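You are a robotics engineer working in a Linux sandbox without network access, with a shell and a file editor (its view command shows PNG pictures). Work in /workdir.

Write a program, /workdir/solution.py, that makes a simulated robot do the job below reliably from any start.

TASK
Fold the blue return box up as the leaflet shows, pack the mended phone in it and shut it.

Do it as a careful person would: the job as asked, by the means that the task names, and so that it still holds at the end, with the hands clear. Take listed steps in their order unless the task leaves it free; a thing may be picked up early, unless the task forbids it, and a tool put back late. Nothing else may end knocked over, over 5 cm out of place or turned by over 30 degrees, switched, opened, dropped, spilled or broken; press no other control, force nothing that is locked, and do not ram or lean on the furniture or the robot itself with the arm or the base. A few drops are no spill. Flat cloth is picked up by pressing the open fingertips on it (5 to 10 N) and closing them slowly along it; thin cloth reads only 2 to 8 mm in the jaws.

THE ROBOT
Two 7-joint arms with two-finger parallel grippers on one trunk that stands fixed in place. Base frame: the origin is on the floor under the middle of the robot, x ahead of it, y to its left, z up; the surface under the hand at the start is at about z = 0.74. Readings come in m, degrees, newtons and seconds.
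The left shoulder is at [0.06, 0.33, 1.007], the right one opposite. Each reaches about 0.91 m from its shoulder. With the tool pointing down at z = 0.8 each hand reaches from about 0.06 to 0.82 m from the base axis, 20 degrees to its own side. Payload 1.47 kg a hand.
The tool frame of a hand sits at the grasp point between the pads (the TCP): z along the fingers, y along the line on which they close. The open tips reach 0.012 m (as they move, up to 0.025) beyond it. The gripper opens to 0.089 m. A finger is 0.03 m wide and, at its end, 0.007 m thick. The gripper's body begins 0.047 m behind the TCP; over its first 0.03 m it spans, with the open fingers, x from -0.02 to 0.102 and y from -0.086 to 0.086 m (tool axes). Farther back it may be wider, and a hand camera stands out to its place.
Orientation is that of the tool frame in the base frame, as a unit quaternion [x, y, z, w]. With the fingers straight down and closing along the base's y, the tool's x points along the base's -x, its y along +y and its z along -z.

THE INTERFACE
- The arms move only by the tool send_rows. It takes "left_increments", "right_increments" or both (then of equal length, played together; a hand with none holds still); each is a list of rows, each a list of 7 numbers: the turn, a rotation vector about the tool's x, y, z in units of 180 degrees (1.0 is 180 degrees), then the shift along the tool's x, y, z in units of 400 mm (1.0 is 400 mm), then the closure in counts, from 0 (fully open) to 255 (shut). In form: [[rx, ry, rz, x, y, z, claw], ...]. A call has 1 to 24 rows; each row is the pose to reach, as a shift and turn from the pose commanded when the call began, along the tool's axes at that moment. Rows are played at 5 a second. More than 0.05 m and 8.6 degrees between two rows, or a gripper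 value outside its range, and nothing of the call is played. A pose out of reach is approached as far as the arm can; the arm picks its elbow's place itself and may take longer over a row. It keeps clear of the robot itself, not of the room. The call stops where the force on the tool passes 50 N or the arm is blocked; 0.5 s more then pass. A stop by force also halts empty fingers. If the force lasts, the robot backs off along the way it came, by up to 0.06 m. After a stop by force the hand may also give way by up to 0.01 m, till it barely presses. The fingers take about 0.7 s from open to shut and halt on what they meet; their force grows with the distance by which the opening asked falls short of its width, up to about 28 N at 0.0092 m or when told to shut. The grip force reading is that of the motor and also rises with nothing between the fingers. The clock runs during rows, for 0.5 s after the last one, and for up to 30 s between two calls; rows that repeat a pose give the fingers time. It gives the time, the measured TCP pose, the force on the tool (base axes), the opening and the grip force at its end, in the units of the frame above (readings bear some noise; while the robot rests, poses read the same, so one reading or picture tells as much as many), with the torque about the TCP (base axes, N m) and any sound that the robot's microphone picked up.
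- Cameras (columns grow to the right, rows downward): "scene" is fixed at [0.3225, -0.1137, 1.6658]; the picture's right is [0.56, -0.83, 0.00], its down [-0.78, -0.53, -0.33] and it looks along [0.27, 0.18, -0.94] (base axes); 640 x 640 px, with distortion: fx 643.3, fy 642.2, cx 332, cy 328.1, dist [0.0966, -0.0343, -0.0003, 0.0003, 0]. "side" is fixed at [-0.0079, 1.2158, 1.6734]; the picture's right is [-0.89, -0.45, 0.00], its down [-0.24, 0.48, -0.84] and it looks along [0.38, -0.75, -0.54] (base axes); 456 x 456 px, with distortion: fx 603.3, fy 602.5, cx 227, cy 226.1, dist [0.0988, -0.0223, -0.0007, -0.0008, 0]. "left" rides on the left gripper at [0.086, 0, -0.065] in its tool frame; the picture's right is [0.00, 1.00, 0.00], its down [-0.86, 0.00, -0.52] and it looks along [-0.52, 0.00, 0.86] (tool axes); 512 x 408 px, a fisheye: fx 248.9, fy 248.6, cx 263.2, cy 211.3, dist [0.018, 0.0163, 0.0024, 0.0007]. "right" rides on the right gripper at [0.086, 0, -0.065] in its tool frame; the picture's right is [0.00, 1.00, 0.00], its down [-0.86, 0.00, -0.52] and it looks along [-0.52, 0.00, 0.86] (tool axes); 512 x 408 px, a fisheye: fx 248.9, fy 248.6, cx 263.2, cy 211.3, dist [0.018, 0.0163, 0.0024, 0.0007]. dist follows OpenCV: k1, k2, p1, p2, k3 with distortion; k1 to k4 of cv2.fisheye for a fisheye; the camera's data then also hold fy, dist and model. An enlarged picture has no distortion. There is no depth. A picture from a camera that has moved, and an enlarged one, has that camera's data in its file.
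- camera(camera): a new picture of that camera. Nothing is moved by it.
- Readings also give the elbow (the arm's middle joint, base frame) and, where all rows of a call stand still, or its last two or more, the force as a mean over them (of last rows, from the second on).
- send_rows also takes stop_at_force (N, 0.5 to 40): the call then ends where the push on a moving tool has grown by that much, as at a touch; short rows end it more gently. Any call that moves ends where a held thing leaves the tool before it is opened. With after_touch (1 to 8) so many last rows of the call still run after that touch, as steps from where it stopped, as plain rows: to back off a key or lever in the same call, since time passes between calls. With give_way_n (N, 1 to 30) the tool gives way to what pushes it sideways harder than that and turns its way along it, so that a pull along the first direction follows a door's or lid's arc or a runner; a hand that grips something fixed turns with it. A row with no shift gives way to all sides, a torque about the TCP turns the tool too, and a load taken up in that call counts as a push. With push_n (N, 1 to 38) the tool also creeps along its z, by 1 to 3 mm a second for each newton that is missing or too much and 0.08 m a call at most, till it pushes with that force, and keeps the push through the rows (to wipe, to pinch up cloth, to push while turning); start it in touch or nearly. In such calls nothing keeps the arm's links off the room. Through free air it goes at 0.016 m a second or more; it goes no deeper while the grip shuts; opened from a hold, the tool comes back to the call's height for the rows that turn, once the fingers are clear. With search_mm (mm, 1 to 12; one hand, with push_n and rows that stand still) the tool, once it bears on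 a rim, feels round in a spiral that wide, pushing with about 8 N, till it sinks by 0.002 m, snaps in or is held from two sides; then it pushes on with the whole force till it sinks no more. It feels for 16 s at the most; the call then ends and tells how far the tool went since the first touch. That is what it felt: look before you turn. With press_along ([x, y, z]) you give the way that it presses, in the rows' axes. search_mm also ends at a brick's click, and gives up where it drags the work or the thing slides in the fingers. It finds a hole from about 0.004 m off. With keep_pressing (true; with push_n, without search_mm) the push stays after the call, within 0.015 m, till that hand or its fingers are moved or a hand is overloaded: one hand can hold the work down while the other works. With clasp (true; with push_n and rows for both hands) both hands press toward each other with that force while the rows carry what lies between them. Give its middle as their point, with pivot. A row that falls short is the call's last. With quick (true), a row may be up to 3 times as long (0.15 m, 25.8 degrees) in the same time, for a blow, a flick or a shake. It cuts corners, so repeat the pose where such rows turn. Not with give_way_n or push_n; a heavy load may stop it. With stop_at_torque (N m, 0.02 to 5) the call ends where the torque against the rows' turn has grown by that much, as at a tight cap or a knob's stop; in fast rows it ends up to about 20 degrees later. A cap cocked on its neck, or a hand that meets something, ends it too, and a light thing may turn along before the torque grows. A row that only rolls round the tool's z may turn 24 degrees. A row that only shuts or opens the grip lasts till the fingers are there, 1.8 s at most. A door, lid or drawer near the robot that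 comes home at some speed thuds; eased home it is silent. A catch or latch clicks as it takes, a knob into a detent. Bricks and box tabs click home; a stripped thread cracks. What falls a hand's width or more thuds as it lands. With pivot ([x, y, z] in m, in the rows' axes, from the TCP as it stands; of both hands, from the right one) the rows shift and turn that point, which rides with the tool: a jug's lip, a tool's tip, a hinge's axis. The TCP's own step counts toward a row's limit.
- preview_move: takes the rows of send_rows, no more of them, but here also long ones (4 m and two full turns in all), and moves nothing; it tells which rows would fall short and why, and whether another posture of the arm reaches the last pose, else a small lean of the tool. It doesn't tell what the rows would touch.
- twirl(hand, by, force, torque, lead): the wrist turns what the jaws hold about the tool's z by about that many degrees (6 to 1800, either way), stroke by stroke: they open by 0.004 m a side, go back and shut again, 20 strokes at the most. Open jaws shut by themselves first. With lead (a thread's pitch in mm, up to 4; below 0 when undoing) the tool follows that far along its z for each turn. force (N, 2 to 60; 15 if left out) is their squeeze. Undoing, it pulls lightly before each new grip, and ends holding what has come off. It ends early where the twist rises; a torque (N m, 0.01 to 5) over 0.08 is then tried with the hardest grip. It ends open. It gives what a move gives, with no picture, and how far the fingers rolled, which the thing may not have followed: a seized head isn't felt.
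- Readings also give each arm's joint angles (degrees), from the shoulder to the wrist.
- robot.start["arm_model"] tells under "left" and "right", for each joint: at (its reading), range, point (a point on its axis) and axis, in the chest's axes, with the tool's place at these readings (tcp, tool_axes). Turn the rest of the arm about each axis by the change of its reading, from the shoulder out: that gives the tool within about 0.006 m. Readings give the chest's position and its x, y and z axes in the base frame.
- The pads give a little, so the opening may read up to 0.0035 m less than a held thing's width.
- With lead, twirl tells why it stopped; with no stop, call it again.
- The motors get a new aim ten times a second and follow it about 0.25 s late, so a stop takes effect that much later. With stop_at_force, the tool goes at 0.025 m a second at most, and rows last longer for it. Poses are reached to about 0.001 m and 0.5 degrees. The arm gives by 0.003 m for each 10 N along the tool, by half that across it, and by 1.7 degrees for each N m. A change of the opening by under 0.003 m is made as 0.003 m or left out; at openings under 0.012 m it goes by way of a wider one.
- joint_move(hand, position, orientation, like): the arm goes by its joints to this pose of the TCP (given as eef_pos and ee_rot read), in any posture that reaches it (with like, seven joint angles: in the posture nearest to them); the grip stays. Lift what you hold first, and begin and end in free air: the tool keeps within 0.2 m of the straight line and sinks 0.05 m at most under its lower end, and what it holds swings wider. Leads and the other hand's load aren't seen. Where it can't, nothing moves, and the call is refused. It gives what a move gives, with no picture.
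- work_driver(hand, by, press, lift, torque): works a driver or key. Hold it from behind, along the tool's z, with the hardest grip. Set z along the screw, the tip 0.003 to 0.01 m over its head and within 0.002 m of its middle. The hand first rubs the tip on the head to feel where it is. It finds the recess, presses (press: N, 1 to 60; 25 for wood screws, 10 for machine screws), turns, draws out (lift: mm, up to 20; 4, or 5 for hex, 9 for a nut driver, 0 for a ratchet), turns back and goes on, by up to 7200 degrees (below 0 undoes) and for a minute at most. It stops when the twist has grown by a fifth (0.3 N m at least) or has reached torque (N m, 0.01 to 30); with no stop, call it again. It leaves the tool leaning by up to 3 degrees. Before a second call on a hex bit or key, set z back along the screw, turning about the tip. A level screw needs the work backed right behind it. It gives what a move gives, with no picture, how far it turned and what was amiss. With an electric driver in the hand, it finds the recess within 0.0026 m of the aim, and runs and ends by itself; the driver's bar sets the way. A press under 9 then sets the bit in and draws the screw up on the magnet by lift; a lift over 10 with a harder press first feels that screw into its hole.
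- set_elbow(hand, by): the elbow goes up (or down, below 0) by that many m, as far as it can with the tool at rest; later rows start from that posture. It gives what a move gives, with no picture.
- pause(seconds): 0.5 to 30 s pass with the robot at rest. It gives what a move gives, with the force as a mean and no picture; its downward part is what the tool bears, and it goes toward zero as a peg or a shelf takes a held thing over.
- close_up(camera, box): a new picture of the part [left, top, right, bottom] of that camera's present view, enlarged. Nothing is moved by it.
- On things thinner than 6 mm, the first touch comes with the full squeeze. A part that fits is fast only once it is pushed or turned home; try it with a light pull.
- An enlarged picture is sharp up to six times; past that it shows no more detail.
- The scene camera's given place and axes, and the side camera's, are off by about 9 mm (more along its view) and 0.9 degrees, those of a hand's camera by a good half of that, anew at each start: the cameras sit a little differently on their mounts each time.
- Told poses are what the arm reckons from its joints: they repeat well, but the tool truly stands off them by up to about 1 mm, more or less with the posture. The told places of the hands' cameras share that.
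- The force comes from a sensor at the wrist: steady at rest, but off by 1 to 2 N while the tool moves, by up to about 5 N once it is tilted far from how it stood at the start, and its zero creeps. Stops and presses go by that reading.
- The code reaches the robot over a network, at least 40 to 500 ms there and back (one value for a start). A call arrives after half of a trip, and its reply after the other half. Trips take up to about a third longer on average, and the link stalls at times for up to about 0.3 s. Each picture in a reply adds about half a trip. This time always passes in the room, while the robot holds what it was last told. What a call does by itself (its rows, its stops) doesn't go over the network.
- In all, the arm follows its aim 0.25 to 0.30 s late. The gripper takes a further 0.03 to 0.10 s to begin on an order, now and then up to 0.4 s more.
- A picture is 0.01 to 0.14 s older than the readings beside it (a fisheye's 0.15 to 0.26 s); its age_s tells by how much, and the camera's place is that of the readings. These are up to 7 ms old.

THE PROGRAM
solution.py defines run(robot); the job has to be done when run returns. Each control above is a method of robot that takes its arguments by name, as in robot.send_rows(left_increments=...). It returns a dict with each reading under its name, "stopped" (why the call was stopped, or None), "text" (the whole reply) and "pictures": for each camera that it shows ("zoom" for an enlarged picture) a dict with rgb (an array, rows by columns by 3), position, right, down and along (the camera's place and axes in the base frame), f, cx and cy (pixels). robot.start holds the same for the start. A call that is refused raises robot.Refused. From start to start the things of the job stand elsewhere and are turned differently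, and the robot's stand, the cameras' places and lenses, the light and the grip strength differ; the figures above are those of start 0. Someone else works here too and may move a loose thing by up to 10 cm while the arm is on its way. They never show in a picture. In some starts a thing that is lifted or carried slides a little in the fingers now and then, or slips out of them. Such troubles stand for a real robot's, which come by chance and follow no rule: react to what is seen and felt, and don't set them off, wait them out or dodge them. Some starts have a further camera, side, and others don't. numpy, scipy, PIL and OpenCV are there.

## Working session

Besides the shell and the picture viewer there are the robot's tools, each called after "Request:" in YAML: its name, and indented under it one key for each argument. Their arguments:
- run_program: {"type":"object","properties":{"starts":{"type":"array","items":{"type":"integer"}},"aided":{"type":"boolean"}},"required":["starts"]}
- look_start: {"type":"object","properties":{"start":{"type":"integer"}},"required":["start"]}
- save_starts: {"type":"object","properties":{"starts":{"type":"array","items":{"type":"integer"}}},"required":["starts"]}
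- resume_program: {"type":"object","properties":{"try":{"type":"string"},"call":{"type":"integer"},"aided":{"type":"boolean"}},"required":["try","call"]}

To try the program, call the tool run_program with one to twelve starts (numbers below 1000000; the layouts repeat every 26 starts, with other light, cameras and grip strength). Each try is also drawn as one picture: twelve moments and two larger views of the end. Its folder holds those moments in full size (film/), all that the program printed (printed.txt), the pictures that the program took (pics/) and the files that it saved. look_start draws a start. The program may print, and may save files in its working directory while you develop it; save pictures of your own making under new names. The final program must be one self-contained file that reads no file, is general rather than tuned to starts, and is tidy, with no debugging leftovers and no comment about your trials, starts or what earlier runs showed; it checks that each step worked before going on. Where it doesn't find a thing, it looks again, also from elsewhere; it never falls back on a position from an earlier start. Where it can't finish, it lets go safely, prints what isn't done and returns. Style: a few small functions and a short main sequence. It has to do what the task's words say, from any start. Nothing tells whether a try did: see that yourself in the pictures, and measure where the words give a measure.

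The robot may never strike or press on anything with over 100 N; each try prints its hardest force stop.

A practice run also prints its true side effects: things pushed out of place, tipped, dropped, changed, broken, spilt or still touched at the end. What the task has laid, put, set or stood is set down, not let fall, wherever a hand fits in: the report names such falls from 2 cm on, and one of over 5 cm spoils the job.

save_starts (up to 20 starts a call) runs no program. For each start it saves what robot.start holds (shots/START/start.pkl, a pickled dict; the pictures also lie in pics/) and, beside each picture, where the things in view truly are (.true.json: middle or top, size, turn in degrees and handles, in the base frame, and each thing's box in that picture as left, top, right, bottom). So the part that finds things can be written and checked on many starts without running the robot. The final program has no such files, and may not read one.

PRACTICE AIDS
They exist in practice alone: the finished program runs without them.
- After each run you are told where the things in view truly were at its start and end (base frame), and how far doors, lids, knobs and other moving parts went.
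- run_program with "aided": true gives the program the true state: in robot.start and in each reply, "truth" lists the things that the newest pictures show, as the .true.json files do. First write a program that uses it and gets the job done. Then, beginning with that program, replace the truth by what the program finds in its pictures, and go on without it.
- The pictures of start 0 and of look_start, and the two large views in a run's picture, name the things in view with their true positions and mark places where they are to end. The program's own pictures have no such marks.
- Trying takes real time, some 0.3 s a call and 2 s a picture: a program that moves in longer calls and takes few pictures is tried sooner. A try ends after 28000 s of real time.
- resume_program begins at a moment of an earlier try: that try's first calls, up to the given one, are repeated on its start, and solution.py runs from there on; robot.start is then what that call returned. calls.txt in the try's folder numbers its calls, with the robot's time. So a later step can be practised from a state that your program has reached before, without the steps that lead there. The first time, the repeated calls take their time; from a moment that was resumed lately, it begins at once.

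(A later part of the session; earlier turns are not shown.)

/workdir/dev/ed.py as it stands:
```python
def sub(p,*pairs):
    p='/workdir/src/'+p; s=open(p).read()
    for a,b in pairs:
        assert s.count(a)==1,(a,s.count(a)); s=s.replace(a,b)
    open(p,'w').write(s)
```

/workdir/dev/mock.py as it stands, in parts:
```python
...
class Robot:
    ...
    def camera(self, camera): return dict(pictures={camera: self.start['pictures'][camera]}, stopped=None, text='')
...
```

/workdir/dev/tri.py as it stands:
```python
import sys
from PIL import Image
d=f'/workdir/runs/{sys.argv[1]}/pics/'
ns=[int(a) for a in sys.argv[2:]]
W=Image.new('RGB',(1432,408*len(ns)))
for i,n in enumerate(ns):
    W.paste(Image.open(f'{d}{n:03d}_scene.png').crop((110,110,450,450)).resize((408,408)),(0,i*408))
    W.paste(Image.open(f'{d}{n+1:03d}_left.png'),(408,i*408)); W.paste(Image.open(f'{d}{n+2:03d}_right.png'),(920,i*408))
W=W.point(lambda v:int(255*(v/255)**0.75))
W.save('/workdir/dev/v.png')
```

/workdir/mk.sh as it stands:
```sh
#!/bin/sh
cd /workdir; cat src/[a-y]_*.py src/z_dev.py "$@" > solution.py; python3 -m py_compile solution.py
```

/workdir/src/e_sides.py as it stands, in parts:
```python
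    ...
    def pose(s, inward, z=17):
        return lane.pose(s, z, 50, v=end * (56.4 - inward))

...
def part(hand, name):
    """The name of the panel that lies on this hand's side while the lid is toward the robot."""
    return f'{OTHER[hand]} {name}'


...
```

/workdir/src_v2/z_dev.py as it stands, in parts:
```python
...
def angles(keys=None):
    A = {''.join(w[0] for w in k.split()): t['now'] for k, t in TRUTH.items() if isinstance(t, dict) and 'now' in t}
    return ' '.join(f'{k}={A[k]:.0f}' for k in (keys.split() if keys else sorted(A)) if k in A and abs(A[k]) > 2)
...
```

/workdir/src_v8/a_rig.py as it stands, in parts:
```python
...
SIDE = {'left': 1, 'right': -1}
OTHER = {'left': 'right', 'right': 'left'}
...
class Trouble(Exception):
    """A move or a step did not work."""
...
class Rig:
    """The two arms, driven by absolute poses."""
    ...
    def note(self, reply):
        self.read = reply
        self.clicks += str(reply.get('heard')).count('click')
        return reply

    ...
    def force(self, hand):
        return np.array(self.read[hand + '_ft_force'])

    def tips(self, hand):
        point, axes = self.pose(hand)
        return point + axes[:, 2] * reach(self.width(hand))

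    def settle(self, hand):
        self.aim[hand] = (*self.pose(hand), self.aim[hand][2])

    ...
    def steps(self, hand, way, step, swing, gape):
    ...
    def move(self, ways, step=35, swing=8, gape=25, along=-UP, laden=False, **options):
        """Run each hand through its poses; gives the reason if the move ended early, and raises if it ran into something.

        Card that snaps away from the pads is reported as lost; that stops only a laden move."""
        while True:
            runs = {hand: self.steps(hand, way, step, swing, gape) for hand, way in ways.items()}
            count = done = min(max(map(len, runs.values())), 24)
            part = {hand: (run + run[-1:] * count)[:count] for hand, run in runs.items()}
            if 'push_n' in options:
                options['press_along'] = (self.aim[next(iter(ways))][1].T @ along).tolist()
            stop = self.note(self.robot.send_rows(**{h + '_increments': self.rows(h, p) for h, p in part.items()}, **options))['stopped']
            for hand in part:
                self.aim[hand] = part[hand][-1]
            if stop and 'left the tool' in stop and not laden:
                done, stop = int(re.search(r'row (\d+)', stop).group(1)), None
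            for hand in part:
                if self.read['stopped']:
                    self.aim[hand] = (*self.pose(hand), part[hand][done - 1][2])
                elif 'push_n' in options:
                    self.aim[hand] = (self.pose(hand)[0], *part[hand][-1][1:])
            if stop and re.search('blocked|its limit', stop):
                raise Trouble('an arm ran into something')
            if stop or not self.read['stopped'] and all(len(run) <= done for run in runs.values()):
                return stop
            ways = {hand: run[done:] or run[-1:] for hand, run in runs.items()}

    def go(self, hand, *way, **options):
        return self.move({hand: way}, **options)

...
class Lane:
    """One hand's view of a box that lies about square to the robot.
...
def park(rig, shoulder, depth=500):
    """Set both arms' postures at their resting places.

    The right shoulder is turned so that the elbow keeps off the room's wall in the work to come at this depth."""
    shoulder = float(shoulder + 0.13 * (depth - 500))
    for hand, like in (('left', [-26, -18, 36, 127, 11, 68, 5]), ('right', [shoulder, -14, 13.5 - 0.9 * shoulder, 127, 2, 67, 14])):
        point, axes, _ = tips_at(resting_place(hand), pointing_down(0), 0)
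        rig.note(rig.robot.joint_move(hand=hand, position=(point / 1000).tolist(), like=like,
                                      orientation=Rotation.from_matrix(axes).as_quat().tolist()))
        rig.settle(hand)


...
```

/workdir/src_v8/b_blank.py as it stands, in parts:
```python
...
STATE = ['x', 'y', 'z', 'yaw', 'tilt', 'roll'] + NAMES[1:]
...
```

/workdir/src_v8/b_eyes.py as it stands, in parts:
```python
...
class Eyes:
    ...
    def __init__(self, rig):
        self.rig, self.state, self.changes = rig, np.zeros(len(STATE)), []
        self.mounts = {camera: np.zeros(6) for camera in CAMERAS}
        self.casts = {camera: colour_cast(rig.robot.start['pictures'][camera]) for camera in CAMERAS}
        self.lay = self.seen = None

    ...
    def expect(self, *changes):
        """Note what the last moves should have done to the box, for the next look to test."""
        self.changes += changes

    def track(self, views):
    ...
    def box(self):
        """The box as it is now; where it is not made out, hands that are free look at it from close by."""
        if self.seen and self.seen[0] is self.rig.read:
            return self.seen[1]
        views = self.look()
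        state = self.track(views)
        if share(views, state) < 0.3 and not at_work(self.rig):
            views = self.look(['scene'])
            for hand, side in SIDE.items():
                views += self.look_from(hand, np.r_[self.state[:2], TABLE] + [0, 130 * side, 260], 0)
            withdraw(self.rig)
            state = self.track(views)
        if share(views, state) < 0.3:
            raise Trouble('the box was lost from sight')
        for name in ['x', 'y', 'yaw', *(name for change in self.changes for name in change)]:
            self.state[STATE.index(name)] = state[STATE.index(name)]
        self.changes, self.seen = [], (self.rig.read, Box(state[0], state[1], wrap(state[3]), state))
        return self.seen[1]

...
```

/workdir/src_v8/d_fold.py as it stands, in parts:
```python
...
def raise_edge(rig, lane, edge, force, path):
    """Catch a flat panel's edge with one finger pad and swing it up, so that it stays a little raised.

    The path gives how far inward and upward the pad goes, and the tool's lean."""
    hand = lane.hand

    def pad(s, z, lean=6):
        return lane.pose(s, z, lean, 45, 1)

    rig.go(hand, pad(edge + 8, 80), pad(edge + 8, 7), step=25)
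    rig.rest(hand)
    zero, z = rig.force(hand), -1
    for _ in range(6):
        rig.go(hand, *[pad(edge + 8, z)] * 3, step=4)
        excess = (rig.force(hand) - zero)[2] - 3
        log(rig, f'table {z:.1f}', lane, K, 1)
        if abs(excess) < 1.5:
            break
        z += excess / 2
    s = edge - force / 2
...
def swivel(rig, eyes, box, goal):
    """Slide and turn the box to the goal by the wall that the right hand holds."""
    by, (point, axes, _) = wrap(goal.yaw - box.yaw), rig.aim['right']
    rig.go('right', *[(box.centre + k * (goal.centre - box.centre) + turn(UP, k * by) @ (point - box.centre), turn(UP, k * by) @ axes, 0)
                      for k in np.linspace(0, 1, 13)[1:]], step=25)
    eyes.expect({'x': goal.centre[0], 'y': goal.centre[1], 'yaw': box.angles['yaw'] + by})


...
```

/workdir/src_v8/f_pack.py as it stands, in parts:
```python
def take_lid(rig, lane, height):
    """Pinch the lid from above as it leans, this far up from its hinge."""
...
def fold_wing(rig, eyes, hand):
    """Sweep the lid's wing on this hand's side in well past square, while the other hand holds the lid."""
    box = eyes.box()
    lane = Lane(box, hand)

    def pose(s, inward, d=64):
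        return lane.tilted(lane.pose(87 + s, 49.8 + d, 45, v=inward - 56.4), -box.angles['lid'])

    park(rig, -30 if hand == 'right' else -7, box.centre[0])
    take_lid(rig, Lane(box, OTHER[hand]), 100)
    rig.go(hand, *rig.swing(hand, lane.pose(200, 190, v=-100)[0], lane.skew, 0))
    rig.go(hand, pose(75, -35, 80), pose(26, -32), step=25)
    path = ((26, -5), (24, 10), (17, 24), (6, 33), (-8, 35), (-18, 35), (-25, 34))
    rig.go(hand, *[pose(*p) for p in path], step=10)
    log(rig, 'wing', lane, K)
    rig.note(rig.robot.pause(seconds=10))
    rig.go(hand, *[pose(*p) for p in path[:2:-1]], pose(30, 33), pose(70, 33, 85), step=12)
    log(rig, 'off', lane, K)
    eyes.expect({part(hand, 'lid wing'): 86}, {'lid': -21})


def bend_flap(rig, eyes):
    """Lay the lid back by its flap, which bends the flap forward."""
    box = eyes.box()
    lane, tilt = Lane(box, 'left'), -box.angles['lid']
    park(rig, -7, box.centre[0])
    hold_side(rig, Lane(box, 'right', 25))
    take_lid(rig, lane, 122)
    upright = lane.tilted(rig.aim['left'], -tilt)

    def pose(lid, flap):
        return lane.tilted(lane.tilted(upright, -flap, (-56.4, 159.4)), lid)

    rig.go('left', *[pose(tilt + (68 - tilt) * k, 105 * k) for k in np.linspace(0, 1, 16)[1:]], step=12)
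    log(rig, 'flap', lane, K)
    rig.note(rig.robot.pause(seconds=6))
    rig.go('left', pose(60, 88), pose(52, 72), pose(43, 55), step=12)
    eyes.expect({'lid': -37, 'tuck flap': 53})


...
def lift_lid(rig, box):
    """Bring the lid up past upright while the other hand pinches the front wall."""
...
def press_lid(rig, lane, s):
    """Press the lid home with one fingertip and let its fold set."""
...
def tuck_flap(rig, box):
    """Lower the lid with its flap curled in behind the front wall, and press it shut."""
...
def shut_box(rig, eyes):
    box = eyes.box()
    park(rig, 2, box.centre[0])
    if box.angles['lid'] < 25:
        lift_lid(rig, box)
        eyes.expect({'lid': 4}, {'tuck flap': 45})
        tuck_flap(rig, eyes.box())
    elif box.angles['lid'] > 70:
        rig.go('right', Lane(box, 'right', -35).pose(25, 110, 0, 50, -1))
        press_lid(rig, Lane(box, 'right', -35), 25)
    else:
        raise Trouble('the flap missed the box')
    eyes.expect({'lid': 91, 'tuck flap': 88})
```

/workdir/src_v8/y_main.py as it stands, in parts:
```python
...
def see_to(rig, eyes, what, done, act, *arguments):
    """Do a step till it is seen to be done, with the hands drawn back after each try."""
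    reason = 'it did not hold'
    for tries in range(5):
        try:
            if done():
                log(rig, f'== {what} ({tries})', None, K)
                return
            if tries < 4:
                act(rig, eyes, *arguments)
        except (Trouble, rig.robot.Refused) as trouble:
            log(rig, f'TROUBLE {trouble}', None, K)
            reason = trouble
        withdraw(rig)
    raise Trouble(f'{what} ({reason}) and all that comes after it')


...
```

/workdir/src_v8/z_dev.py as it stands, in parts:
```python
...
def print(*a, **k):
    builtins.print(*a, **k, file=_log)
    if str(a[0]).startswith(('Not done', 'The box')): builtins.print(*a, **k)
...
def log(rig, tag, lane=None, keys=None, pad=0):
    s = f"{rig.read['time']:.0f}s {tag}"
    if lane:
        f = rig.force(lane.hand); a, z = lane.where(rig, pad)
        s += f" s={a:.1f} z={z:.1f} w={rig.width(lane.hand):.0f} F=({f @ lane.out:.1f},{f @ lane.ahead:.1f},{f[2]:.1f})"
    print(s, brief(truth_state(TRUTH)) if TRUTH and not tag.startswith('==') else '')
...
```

View /workdir/runs/122_start3024/film.png

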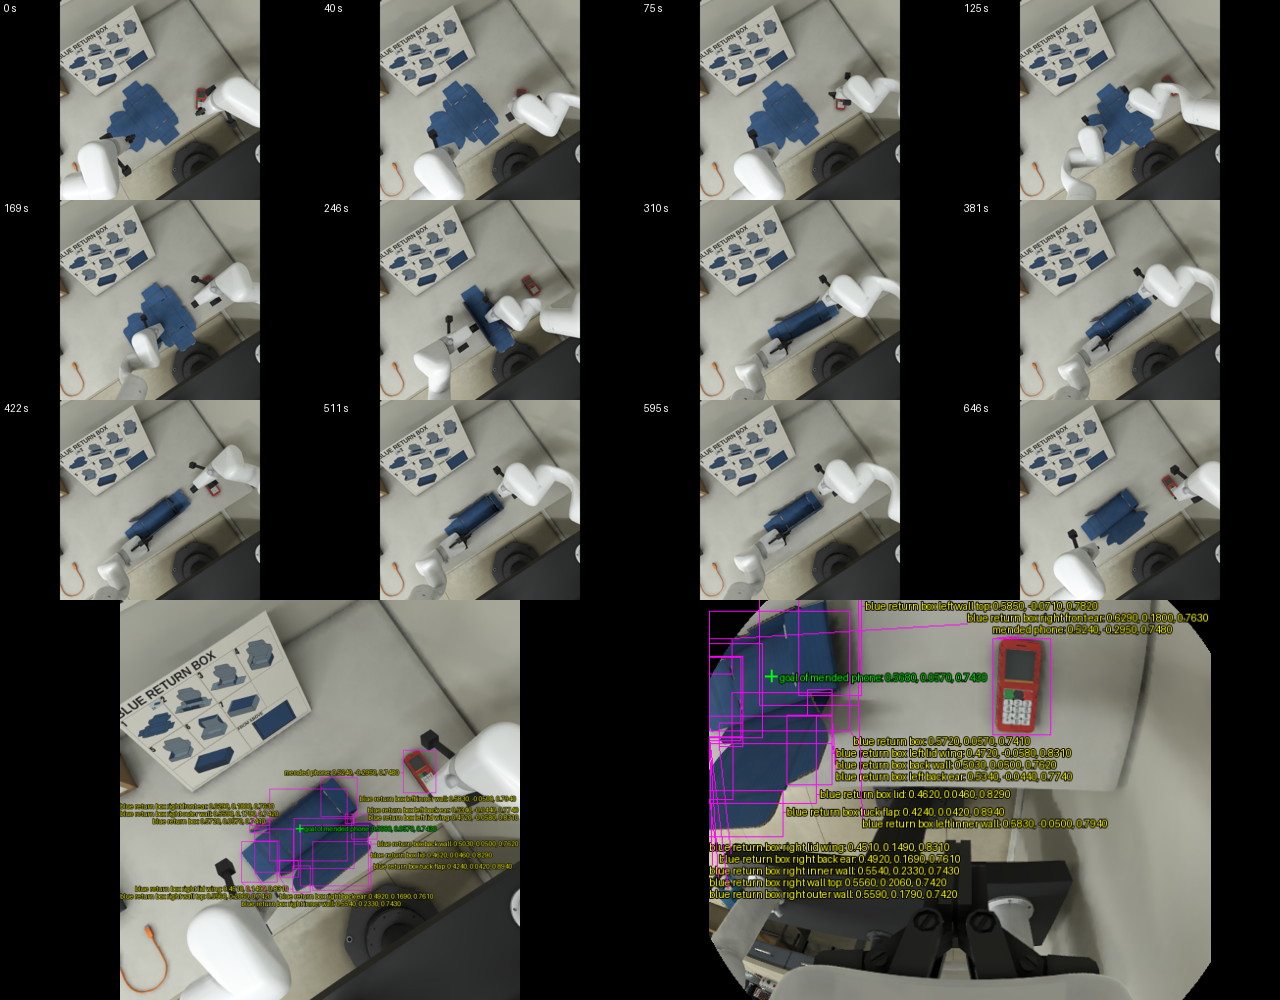

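```bash
cd /workdir && awk '{print $1,$2,$4}' runs/122_start3024/calls.txt | sed -n 60,240p | tr '\n' ';' | sed 's/send_rows/S/g; s/camera/C/g; s/joint_move/J/g'; echo; ls runs/122_start3024/pics | grep scene.png | tr '\n' ' ' | sed 's/_scene.png//g'; ls runs/122_start3024/film
```

```text
60 78.1 S;61 80.9 S;62 82.0 S;63 84.0 S;64 85.6 S;65 87.3 S;66 89.1 S;67 90.6 S;68 92.7 S;69 93.9 pause;70 94.1 C;71 94.4 C;72 94.7 C;73 96.3 pause;74 96.5 C;75 96.8 C;76 97.2 C;77 98.3 J;78 99.4 J;79 100.6 pause;80 100.8 C;81 101.1 C;82 101.4 C;83 105.1 S;84 106.3 pause;85 106.5 C;86 106.9 C;87 107.2 C;88 108.5 S;89 114.0 S;90 117.4 S;91 118.7 S;92 119.8 S;93 121.0 pause;94 121.2 C;95 121.5 C;96 121.8 C;97 123.5 S;98 124.7 pause;99 124.9 C;100 125.2 C;101 125.5 C;102 126.8 S;103 131.0 S;104 132.3 S;105 133.2 S;106 134.4 pause;107 134.6 C;108 134.9 C;109 135.3 C;110 136.6 S;111 138.5 S;112 140.2 S;113 141.9 S;114 143.1 pause;115 143.3 C;116 143.6 C;117 143.9 C;118 145.1 J;119 146.0 J;120 148.5 S;121 151.0 S;122 154.2 S;123 155.3 S;124 157.0 S;125 158.9 S;126 160.2 S;127 165.2 S;128 167.5 S;129 168.7 pause;130 168.9 C;131 169.2 C;132 169.5 C;133 171.8 S;134 172.9 S;135 174.4 S;136 175.8 S;137 176.7 S;138 178.4 S;139 180.7 S;140 183.3 S;141 185.0 S;142 186.2 pause;143 186.4 C;144 186.7 C;145 187.0 C;146 188.4 S;147 193.4 S;148 194.7 S;149 196.0 S;150 197.1 S;151 198.3 S;152 211.0 pause;153 213.9 S;154 215.0 S;155 216.3 S;156 218.4 S;157 220.3 S;158 221.5 pause;159 221.7 C;160 222.1 C;161 222.4 C;162 223.9 J;163 224.9 J;164 227.7 S;165 229.1 S;166 231.4 S;167 233.9 S;168 235.1 pause;169 235.3 C;170 235.6 C;171 235.9 C;172 238.2 S;173 239.3 S;174 240.8 S;175 244.8 S;176 246.0 pause;177 246.2 C;178 246.5 C;179 246.8 C;180 251.3 S;181 255.8 S;182 257.2 S;183 258.5 S;184 260.4 S;185 263.3 S;186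 264.5 pause;187 264.7 C;188 265.1 C;189 265.4 C;190 268.0 J;191 269.9 J;192 271.9 S;193 273.4 S;194 275.7 S;195 278.9 S;196 282.2 S;197 284.0 S;198 285.6 S;199 288.8 S;200 290.0 pause;201 290.2 C;202 290.5 C;203 290.8 C;204 293.3 J;205 294.8 J;206 297.9 S;207 301.5 S;208 305.1 S;209 306.7 S;210 308.4 S;211 309.6 pause;212 309.8 C;213 310.1 C;214 310.4 C;215 313.6 S;216 317.9 S;217 323.6 pause;218 327.2 S;219 329.7 S;220 333.8 S;221 339.5 pause;222 343.0 S;223 344.2 pause;224 344.4 C;225 344.8 C;226 345.1 C;227 350.9 S;228 352.5 S;229 354.4 S;230 356.7 S;231 359.8 S;232 361.0 pause;233 361.2 C;234 361.6 C;235 361.9 C;236 364.3 J;237 365.8 J;238 369.0 S;239 372.5 S;240 375.9 S;
000 005 007 051 053 059 066 083 087 093 099 110 115 124 133 151 165 183 194 202 213 228 240 253 262 274 283 295 325 329 347 375 379 397 425 00_0s.png
01_40s.png
02_75s.png
03_125s.png
04_169s.png
05_246s.png
06_310s.png
07_381s.png
08_422s.png
09_511s.png
10_595s.png
11_646s.png
```

```bash
cd /workdir && cat > dev/c2p.py <<'EOF'
import sys, os, re
d=f'/workdir/runs/{sys.argv[1]}/'
calls=[int(l.split()[0]) for l in open(d+'calls.txt') if l.split()[-1]=='camera']
pics=sorted(f for f in os.listdir(d+'pics') if f.endswith('.png') and not f.startswith('000'))
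assert len(calls)==len(pics),(len(calls),len(pics))
m=dict(zip(calls,pics))
print(' '.join(str(int(m[int(c)][:3])) for c in sys.argv[2:]))
EOF
python3 dev/tri.py 122_start3024 $(python3 dev/c2p.py 122_start3024 177 187)
```

```text
(no output)
```

View /workdir/dev/v.png

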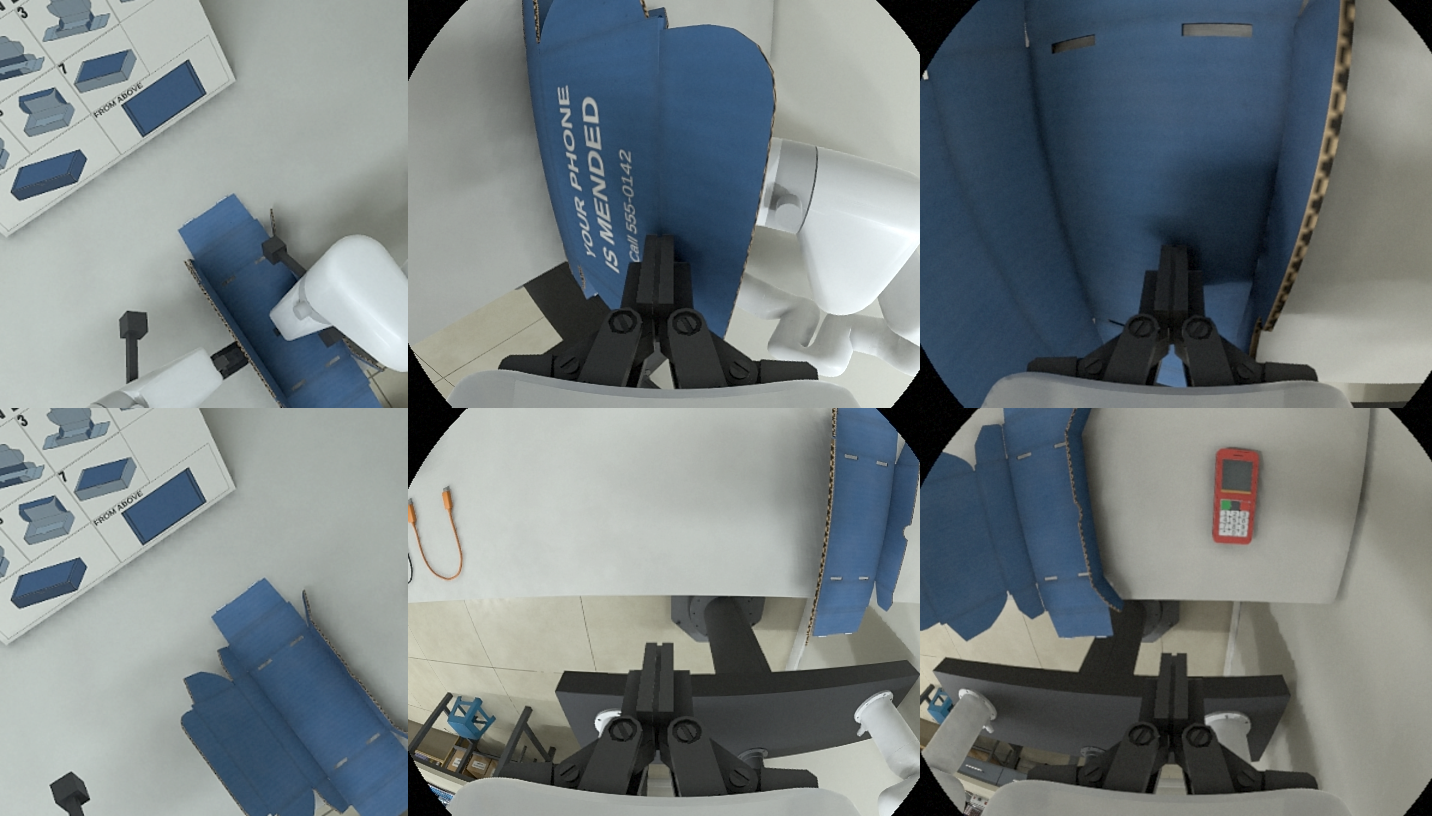

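```bash
cd /workdir && cat > dev/x2.py <<'EOF'

def run(robot):
    r = robot.start
    print(r['text'][:1500])
    rig = Rig(robot)
    for h in SIDE: print(h, rig.tips(h), rig.pose(h)[1][:, 2], rig.force(h))
    log(rig, 'start', None, K)
    for c in ('scene', 'left', 'right'): rig.note(dict(rig.read, truth=robot.camera(camera=c).get('truth')))
    log(rig, 'start', None, K)
EOF
./mk.sh dev/x2.py
```

```text
(no output)
```

Request:
resume_program:
  try: "122_start3024"
  call: 181
  aided: true

```text
start 3024: the program ran to its end; ended at 257 s after 3 calls; force stops 1, the hardest at 50 N; side effects: return box back is still touched; return box flap is still touched; picture: runs/123_start3024/film.png
truly, at the start (base frame, m): blue return box middle [0.581, 0.078, 0.741], turned 7.0 degrees; mended phone middle [0.489, -0.203, 0.748], turned -126.0 degrees; blue return box inside top [0.581, 0.082, 0.743], turned 7.0 degrees; blue return box left lid wing middle [0.459, 0.226, 0.741], turned to 0.0 degrees (shut 90.0, open 0.0); blue return box lid middle [0.563, 0.237, 0.741], turned to -0.0 degrees (shut 90.0, open 0.0); blue return box tuck flap middle [0.554, 0.311, 0.741], turned to -0.0 degrees (shut 90.0, open 0.0); blue return box left back ear middle [0.453, 0.143, 0.741], turned to 0.0 degrees (shut 90.0, open 0.0); blue return box back wall middle [0.572, 0.158, 0.741], turned to -0.0 degrees (shut 90.0, open 0.0); blue return box right lid wing middle [0.666, 0.251, 0.741], turned to 0.0 degrees (shut 90.0, open 0.0); blue return box left outer wall middle [0.46, 0.064, 0.741], turned to 0.0 degrees (shut 90.0, open 0.0); blue return box left front ear middle [0.472, -0.014, 0.741], turned to -0.0 degrees (shut 90.0, open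 0.0); blue return box left wall top middle [0.433, 0.061, 0.741], turned to 0.0 degrees (shut 90.0, open 0.0); blue return box right back ear middle [0.691, 0.171, 0.741], turned to 0.0 degrees (shut 90.0, open 0.0); blue return box left inner wall middle [0.406, 0.057, 0.741], turned to 0.0 degrees (shut 90.0, open 0.0); blue return box front wall middle [0.591, -0.001, 0.741], turned to 0.0 degrees (shut 90.0, open 0.0); blue return box right outer wall middle [0.703, 0.093, 0.741], turned to 0.0 degrees (shut 90.0, open 0.0)
truly, at the end (base frame, m): blue return box middle [0.504, 0.003, 0.741], turned 2.0 degrees; mended phone middle [0.524, -0.295, 0.748], turned -90.0 degrees; blue return box inside top [0.504, 0.007, 0.743], turned 2.0 degrees; blue return box back wall middle [0.502, 0.052, 0.764], turned to 108.4 degrees (shut 90.0, open 0.0); blue return box front wall middle [0.506, -0.054, 0.765], turned to 88.4 degrees (shut 90.0, open 0.0); blue return box lid middle [0.503, 0.028, 0.84], turned to -1.2 degrees (shut 90.0, open 0.0); blue return box left lid wing middle [0.399, 0.024, 0.841], turned to 0.4 degrees (shut 90.0, open 0.0); blue return box left back ear middle [0.383, 0.048, 0.763], turned to 0.2 degrees (shut 90.0, open 0.0); blue return box left outer wall middle [0.381, -0.002, 0.742], turned to 0.5 degrees (shut 90.0, open 0.0); blue return box left front ear middle [0.39, -0.069, 0.764], turned to -26.6 degrees (shut 90.0, open 0.0); blue return box right lid wing middle [0.607, 0.032, 0.841], turned to 0.1 degrees (shut 90.0, open 0.0); blue return box tuck flap middle [0.504, 0.006, 0.911], turned to -0.1 degrees (shut 90.0, open 0.0); blue return box right back ear middle [0.621, 0.057, 0.763], turned to 0.1 degrees (shut 90.0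, open 0.0); blue return box left wall top middle [0.354, -0.003, 0.742], turned to -0.0 degrees (shut 90.0, open 0.0); blue return box right outer wall middle [0.626, 0.008, 0.742], turned to 0.5 degrees (shut 90.0, open 0.0); blue return box right front ear middle [0.623, -0.06, 0.764], turned to -26.6 degrees (shut 90.0, open 0.0)
truly, parts that move: blue return box left lid wing turns from 90 (shut) to 0 (open) degrees: 0 at the start, 0 to 0.4 on the way, 0.4 at the end; blue return box lid turns from 90 (shut) to 0 (open) degrees: -0 at the start, -1.2 to 9.5 on the way, -1.2 at the end; blue return box tuck flap turns from 90 (shut) to 0 (open) degrees: -0 at the start, -0.1 to 2 on the way, -0.1 at the end; blue return box left back ear turns from 90 (shut) to 0 (open) degrees: 0 at the start, 0 to 0.2 on the way, 0.2 at the end; blue return box back wall turns from 90 (shut) to 0 (open) degrees: -0 at the start, -0 to 108.4 on the way, 108.4 at the end; blue return box right lid wing turns from 90 (shut) to 0 (open) degrees: 0 at the start, 0 to 0.1 on the way, 0.1 at the end; blue return box left outer wall turns from 90 (shut) to 0 (open) degrees: 0 at the start, 0 to 1.6 on the way, 0.5 at the end; blue return box left front ear turns from 90 (shut) to 0 (open) degrees: -0 at the start, -49.8 to 0.1 on the way, -26.6 at the end
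```

```bash
cd /workdir && cat runs/123_start3024/log.txt | cut -c1-700; grep -h "lid up\|over s\|held s" runs/121_start2{18,19,20,22}/log.txt runs/119_start216/log.txt | grep -v "fw=1[45]" | cut -c1-120
```

```text
time: 255.8
left_eef_pos: [0.4882, 0.0681, 0.7952]
left_ee_rot: [0.914, 0.015, 0.005, 0.405]
left_ft_force: [1.5, 2.2, 2.3]
left_torque: [0.03, 0.06, 0.0]
left_gripper_width: 0.0
left_finger_force: 21.9
left_joint angles: [-15.6, 25.1, 35.5, 130.0, 69.7, 33.2, -44.4]
left_elbow: [0.2249, 0.3448, 1.254]
right_eef_pos: [0.4904, -0.008, 0.7685]
right_ee_rot: [0.991, 0.011, 0.002, -0.136]
right_ft_force: [0.4, -0.9, 2.5]
right_torque: [0.16, 0.08, 0.0]
right_gripper_width: 0.0
right_finger_force: 19.8
right_joint angles: [19.0, 27.1, 15.3, 121.2, 15.2, 24.7, 17.5]
right_elbow: [0.2239, -0.2588, 1.2451]
left joints allow a turn about the tool's z of: [230.0, -220.0]
chest position: [-0.0002, 0.0001, 1.0071]
chest axes: [[1.0, 0.0, 0.0001], [0.0, 1.0, 0.0], [-0.0001, 0.0, 1.0]]
stops so far: 1, the hardest at 50 N
stopped in row 19 (right hand): the force on the tool passed its limit at 50 N (the readings are from after the stop); the commanded pose is now the measured one
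  STOP stopped in row 19 (right hand): the force on the tool passed its limit at 50 N (the readings are from after the stop); the command [1.5, 2.2, 2.3] [0.4, -0.9, 2.5]
left [488.7  49.9 778.7] [ 0.  -0.7 -0.7] [1.5 2.2 2.3]
right [490.4  -1.4 744.8] [ 0.   0.3 -1. ] [ 0.4 -0.9  2.5]
256s start [504,3,2] fw=88 bw=108 lfe=-27 rfe=-27
  STOP stopped in row 19 (right hand): the force on the tool passed its limit at 50 N (the readings are from after the stop); the command [1.5, 2.2, 2.3] [0.4, -0.9, 2.5]
  STOP stopped in row 19 (right hand): the force on the tool passed its limit at 50 N (the readings are from after the stop); the command [1.5, 2.2, 2.3] [0.4, -0.9, 2.5]
  STOP stopped in row 19 (right hand): the force on the tool passed its limit at 50 N (the readings are from after the stop); the command [1.5, 2.2, 2.3] [0.4, -0.9, 2.5]
256s start [504,3,2] fw=88 bw=108 lfe=-27 rfe=-27
316s lid up s=68.6 z=161.3 w=0 F=(1.8,-0.0,0.2) [469,13,-4] fw=89 bw=80 l=10 lfe=-26 rfe=-26
330s over s=31.0 z=36.5 w=0 F=(11.0,-4.9,15.2) [470,13,-4] fw=89 bw=125 l=-22 lfe=-26 rfe=-26
331s over s=24.7 z=31.6 w=0 F=(10.1,-2.6,15.6) [470,13,-4] fw=89 bw=136 l=-42 lfe=-26 rfe=-26
333s over s=24.3 z=31.1 w=0 F=(8.7,-1.1,16.2) [470,13,-4] fw=89 bw=136 l=-44 lfe=-26 lbe=-4 rfe=-26 rbe=-4
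334s over s=24.3 z=31.2 w=0 F=(6.8,0.1,15.6) [470,13,-4] fw=89 bw=136 l=-44 lfe=-26 lbe=-4 rfe=-26 rbe=-4
348s held s=23.8 z=30.7 w=0 F=(5.6,1.5,16.6) [470,12,-4] fw=88 bw=137 l=-44 lfe=-26 lbe=-5 rfe=-26 rbe=-5
1004s lid up s=89.4 z=36.4 w=0 F=(0.8,0.0,0.3) [502,10,1] fw=90 bw=91 l=4 tf=42 lfe=90 lbe=90 low=89 lwt=88 liw=91 llw=8
243s lid up s=68.8 z=161.2 w=0 F=(0.3,-0.5,-0.2) [396,11,-3] fw=86 bw=80 l=10 lfe=-27 rfe=-27
255s over s=29.9 z=35.2 w=0 F=(9.1,-5.9,15.0) [396,10,-3] fw=86 bw=128 l=-25 lfe=-27 rfe=-27
257s over s=25.3 z=31.6 w=0 F=(9.6,-6.0,16.6) [396,10,-3] fw=86 bw=136 l=-41 lfe=-27 rfe=-27
269s held s=24.2 z=30.5 w=0 F=(7.5,-5.1,14.3) [396,10,-3] fw=86 bw=138 l=-43 lfe=-27 lbe=-6 rfe=-27 rbe=-6
809s lid up s=90.1 z=35.9 w=0 F=(-0.5,-1.4,-0.2) [468,2,0] fw=90 bw=91 l=4 tf=48 lfe=90 lbe=90 low=89 lwt=83 liw=96 llw=
225s over s=30.9 z=23.2 w=0 F=(3.7,-2.3,8.8) [477,9,-4] fw=137 bw=14 lfe=-4 rfe=-4
278s lid up s=68.0 z=161.1 w=0 F=(0.5,0.7,0.9) [475,11,-4] fw=87 bw=80 l=10 lfe=-12 rfe=-12
290s over s=30.2 z=36.0 w=0 F=(9.9,-4.0,16.7) [476,10,-4] fw=87 bw=127 l=-25 lfe=-12 rfe=-12
291s over s=24.5 z=31.4 w=0 F=(9.4,-3.5,17.9) [476,10,-4] fw=86 bw=136 l=-44 lfe=-12 rfe=-12
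304s held s=23.6 z=30.9 w=0 F=(7.6,-2.1,15.8) [476,10,-4] fw=86 bw=138 l=-46 lfe=-12 lbe=-6 rfe=-12 rbe=-6
920s lid up s=89.5 z=36.0 w=0 F=(-0.1,0.6,0.8) [504,5,0] fw=90 bw=91 l=4 tf=48 lfe=90 lbe=90 low=89 lwt=85 liw=94 llw=85
362s lid up s=67.8 z=161.7 w=0 F=(0.9,0.2,-0.6) [531,10,-5] fw=89 bw=81 l=10 lfe=-27 rfe=-27
377s over s=30.9 z=36.9 w=0 F=(11.0,-4.7,13.6) [531,9,-5] fw=89 bw=125 l=-21 lfe=-27 rfe=-27
379s over s=24.6 z=32.0 w=0 F=(9.8,-3.6,15.6) [531,9,-5] fw=89 bw=136 l=-43 lfe=-27 rfe=-27
380s over s=24.0 z=31.2 w=0 F=(8.4,-2.9,16.6) [531,9,-5] fw=89 bw=137 l=-45 lfe=-27 lbe=-4 rfe=-27 rbe=-4
382s over s=23.9 z=31.1 w=0 F=(6.1,0.3,15.7) [531,9,-5] fw=89 bw=137 l=-45 lfe=-27 lbe=-5 rfe=-27 rbe=-5
396s held s=23.9 z=31.0 w=0 F=(4.5,1.6,14.6) [531,9,-5] fw=89 bw=137 l=-45 lfe=-27 lbe=-5 rfe=-27 rbe=-5
1051s lid up s=89.8 z=36.2 w=0 F=(0.3,-0.4,-0.1) [551,9,-1] fw=90 bw=91 l=4 tf=43 lfe=90 lbe=90 low=89 lwt=84 liw=96 llw
175s over s=32.4 z=23.6 w=0 F=(4.9,-0.7,9.8) [502,14,2] fw=139 bw=13 lfe=-8 rfe=-8
223s lid up s=68.8 z=161.0 w=0 F=(1.5,-0.2,-0.8) [500,16,1] fw=88 bw=80 l=10 lfe=-24 rfe=-24
234s over s=29.6 z=35.8 w=0 F=(11.1,-5.2,14.4) [500,15,1] fw=88 bw=127 l=-26 lfe=-24 rfe=-24
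235s over s=25.1 z=32.1 w=0 F=(10.1,-2.7,15.8) [500,15,1] fw=88 bw=135 l=-41 lfe=-24 rfe=-24
236s over s=24.8 z=31.8 w=0 F=(8.4,0.7,16.9) [500,15,1] fw=88 bw=136 l=-42 lfe=-24 rfe=-24
237s over s=24.7 z=31.6 w=0 F=(7.0,2.5,17.9) [500,15,1] fw=88 bw=136 l=-43 lfe=-24 lbe=-4 rfe=-24 rbe=-4
251s held s=24.5 z=30.9 w=0 F=(5.8,4.0,16.7) [500,15,1] fw=88 bw=137 l=-44 lfe=-24 lbe=-5 rfe=-24 rbe=-5
790s lid up s=91.1 z=35.6 w=0 F=(0.3,-0.1,-0.1) [499,9,1] fw=90 bw=91 l=4 tf=48 lfe=90 lbe=90 low=89 lwt=87 liw=93 llw=8
```

```bash
cd /workdir && python3 - <<'EOF'
exec(open('dev/ed.py').read())
sub('b_eyes.py',
("        self.rig, self.state, self.changes = rig, np.zeros(len(STATE)), []\n","        self.rig, self.state, self.changes, self.relapses = rig, np.zeros(len(STATE)), [], []\n"),
('''        """Note what the last moves should have done to the box, for the next look to test."""
        self.changes += changes
''','''        """Note what the moves should do to the box, for the next look to test."""
        self.changes += changes

    def doubt(self):
        """After a move that was cut short, let the next look test whether the folds seen last have sprung back."""
        self.changes = self.relapses + self.changes
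'''),
('''        for name in ['x', 'y', 'yaw', *(name''','''        self.relapses = [{name: self.state[STATE.index(name)] for name in change} for change in self.changes if 'x' not in change]
        for name in ['x', 'y', 'yaw', *(name'''))
sub('y_main.py',('''            reason = trouble
''','''            reason = trouble
            eyes.doubt()
'''))
sub('d_fold.py',
('''    rig.go('right', *[(box.centre + k *''','''    eyes.expect({'x': goal.centre[0], 'y': goal.centre[1], 'yaw': box.angles['yaw'] + by})
    rig.go('right', *[(box.centre + k *'''),
('''step=25)
    eyes.expect({'x': goal.centre[0], 'y': goal.centre[1], 'yaw': box.angles['yaw'] + by})
''','''step=25)
'''))
EOF
grep -n "log(rig\|eyes.expect\|^def " src/d_fold.py src/f_pack.py | cut -c1-150; sed -n 1,30p src/b_eyes.py | grep -n "LEEWAY\|SPANS"
```

```text
src/d_fold.py:3:def hold(rig, lane, s, force, lean, above):
src/d_fold.py:11:    log(rig, 'hold', lane, K)
src/d_fold.py:14:def raise_edge(rig, lane, edge, force, path):
src/d_fold.py:29:        log(rig, f'table {z:.1f}', lane, K, 1)
src/d_fold.py:38:        log(rig, f'edge {s:.1f}', lane, K, 1)
src/d_fold.py:44:    log(rig, 'lifted', lane, K, 1)
src/d_fold.py:49:def slip_under(rig, lane, edge, depth, lean):
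src/d_fold.py:54:    log(rig, 'rest', lane, K)
src/d_fold.py:58:def behind(lane, hinge, radius, angle, lean, base=1.5):
src/d_fold.py:64:def crease(rig, lane, angle, lean, radius):
src/d_fold.py:70:        log(rig, 'over', lane, K)
src/d_fold.py:76:    log(rig, 'held', lane, K)
src/d_fold.py:80:def raise_front(rig, eyes):
src/d_fold.py:88:        eyes.expect({'tilt': 11, 'back wall': 11})
src/d_fold.py:100:    eyes.expect({'front wall': 70}, {'tilt': 4})
src/d_fold.py:102:    eyes.expect({'front wall': 88, 'left front ear': -18, 'right front ear': -18}, {'tilt': 13})
src/d_fold.py:105:def raise_back(rig, eyes):
src/d_fold.py:112:    eyes.expect({'tilt': 0})
src/d_fold.py:119:        log(rig, 'lid up', left, K)
src/d_fold.py:120:        eyes.expect({'back wall': 80, 'lid': 9})
src/d_fold.py:126:    eyes.expect({'back wall': 77}, {'lid': -21})
src/d_fold.py:129:def swivel(rig, eyes, box, goal):
src/d_fold.py:132:    eyes.expect({'x': goal.centre[0], 'y': goal.centre[1], 'yaw': box.angles['yaw'] + by})
src/d_fold.py:137:def is_at(box, goal):
src/d_fold.py:141:def turn_by_front(rig, eyes, goal):
src/d_fold.py:149:    log(rig, f'pinched {rig.width("right"):.1f}', None, K)
src/f_pack.py:3:def take_lid(rig, lane, height):
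src/f_pack.py:10:    log(rig, 'astride', lane, K)
src/f_pack.py:12:    log(rig, f'lid held {rig.width(lane.hand):.1f}', lane, K)
src/f_pack.py:15:def fold_wing(rig, eyes, hand):
src/f_pack.py:29:    log(rig, 'wing', lane, K)
src/f_pack.py:32:    log(rig, 'off', lane, K)
src/f_pack.py:33:    eyes.expect({part(hand, 'lid wing'): 86}, {'lid': -21})
src/f_pack.py:36:def bend_flap(rig, eyes):
src/f_pack.py:49:    log(rig, 'flap', lane, K)
src/f_pack.py:52:    eyes.expect({'lid': -37, 'tuck flap': 53})
src/f_pack.py:55:def turn_by_side(rig, eyes, goal):
src/f_pack.py:62:def is_packed(phone, box):
src/f_pack.py:68:def pack_phone(rig, eyes):
src/f_pack.py:75:def lift_lid(rig, box):
src/f_pack.py:81:    log(rig, 'front pinched', right, K)
src/f_pack.py:83:    log(rig, 'lid', left, K)
src/f_pack.py:88:    log(rig, 'lid up', left, K)
src/f_pack.py:91:def tuck_pose(lane, lid, flap, radius=27, width=36):
src/f_pack.py:101:def press_lid(rig, lane, s):
src/f_pack.py:104:    log(rig, 'press', lane, K, -1)
src/f_pack.py:107:    log(rig, 'shut', lane, K, -1)
src/f_pack.py:110:def tuck_flap(rig, box):
src/f_pack.py:118:    log(rig, 'tucked', right, K, 1)
src/f_pack.py:124:def shut_box(rig, eyes):
src/f_pack.py:129:        eyes.expect({'lid': 4}, {'tuck flap': 45})
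src/f_pack.py:136:    eyes.expect({'lid': 91, 'tuck flap': 88})
5:MOUNT_LEEWAY = {'scene': [10, 10, 15, 1, 1, 1], 'left': [5, 5, 5, 0.6, 0.6, 0.6], 'right': [5, 5, 5, 0.6, 0.6, 0.6]}
6:FLAT_LEEWAY = np.r_[50, 50, 0.05, 20, 0.02, 0.02, np.full(len(NAMES) - 1, 0.05)]
7:LEEWAY = np.r_[20, 20, 0.3, 10, 0.5, 0.3, np.full(len(NAMES) - 1, 2.5)]
8:SPANS = (16, 11, 7, 4, 3, 2)
```

```bash
cd /workdir && python3 - <<'EOF'
exec(open('dev/ed.py').read())
sub('f_pack.py',
("""    log(rig, 'off', lane, K)
    eyes.expect({part(hand, 'lid wing'): 86}, {'lid': -21})
""","""    log(rig, 'off', lane, K)
"""),
("""    take_lid(rig, Lane(box, OTHER[hand]), 100)
""","""    eyes.expect({part(hand, 'lid wing'): 86}, {'lid': -21})
    take_lid(rig, Lane(box, OTHER[hand]), 100)
"""),
("""    eyes.expect({'lid': -37, 'tuck flap': 53})
""",""),
("""    take_lid(rig, lane, 122)
""","""    eyes.expect({'lid': -37, 'tuck flap': 53})
    take_lid(rig, lane, 122)
"""),
("""    if box.angles['lid'] < 25:
        lift_lid(rig, box)
        eyes.expect({'lid': 4}, {'tuck flap': 45})
        tuck_flap(rig, eyes.box())
    elif box.angles['lid'] > 70:
        rig.go('right', Lane(box, 'right', -35).pose(25, 110, 0, 50, -1))
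        press_lid(rig, Lane(box, 'right', -35), 25)
    else:
        raise Trouble('the flap missed the box')
    eyes.expect({'lid': 91, 'tuck flap': 88})
""","""    if box.angles['lid'] < 25:
        eyes.expect({'lid': 4}, {'tuck flap': 45})
        lift_lid(rig, box)
        box = eyes.box()
        eyes.expect(shut)
        tuck_flap(rig, box)
    elif box.angles['lid'] > 70:
        eyes.expect(shut)
        rig.go('right', Lane(box, 'right', -35).pose(25, 110, 0, 50, -1))
        press_lid(rig, Lane(box, 'right', -35), 25)
    else:
        raise Trouble('the flap missed the box')
"""),
("""def shut_box(rig, eyes):
    box = eyes.box()
""","""def shut_box(rig, eyes):
    box, shut = eyes.box(), {'lid': 91, 'tuck flap': 88}
"""))
EOF
cat > dev/faults.py <<'EOF'

# fault injection: (function, index of the move within it, fraction of it played), each once per hand
_move, _seen, _fired = Rig.move, {}, set()
def _faulty(self, ways, **options):
    fr = next(f for f in inspect.stack(0)[1:] if f.function not in ('go', 'move', '_faulty', '<genexpr>', '<listcomp>'))
    if _seen.get(fr.function, (None,))[0] is not fr.frame: _seen[fr.function] = [fr.frame, 0]
    _seen[fr.function][1] += 1
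    names = [f.function for f in inspect.stack(0)]
    for key in FAULTS:
        fn, idx, frac, within = key[:4]
        if fr.function == fn and _seen[fn][1] == idx and key not in _fired and within in names and (len(key) < 5 or key[4] in ways):
            _fired.add(key)
            runs = {h: self.steps(h, w, options.get('step', 35), options.get('swing', 8), options.get('gape', 25)) for h, w in ways.items()}
            _move(self, {h: r[:max(1, int(len(r) * frac))] for h, r in runs.items()}, **options)
            log(self, f'FAULT {key}', None, K)
            for h in ways: self.settle(h)
            raise Trouble('injected')
    return _move(self, ways, **options)
Rig.move = _faulty
EOF
cat > dev/x1.py <<'EOF'
FAULTS = [('crease', 2, 0.4, 'raise_front'), ('crease', 2, 0.5, 'raise_back'), ('swivel', 1, 0.5, 'turn_by_front'),
          ('stand_wall', 3, 1, 'fold_side', 'right'), ('roll_wall', 2, 1, 'fold_side', 'left'),
          ('fold_wing', 3, 0.6, 'fold_wing', 'left'), ('bend_flap', 1, 0.6, 'bend_flap'), ('tuck_flap', 3, 0.5, 'shut_box')]
EOF
./mk.sh dev/faults.py dev/x1.py
```

```text
(no output)
```

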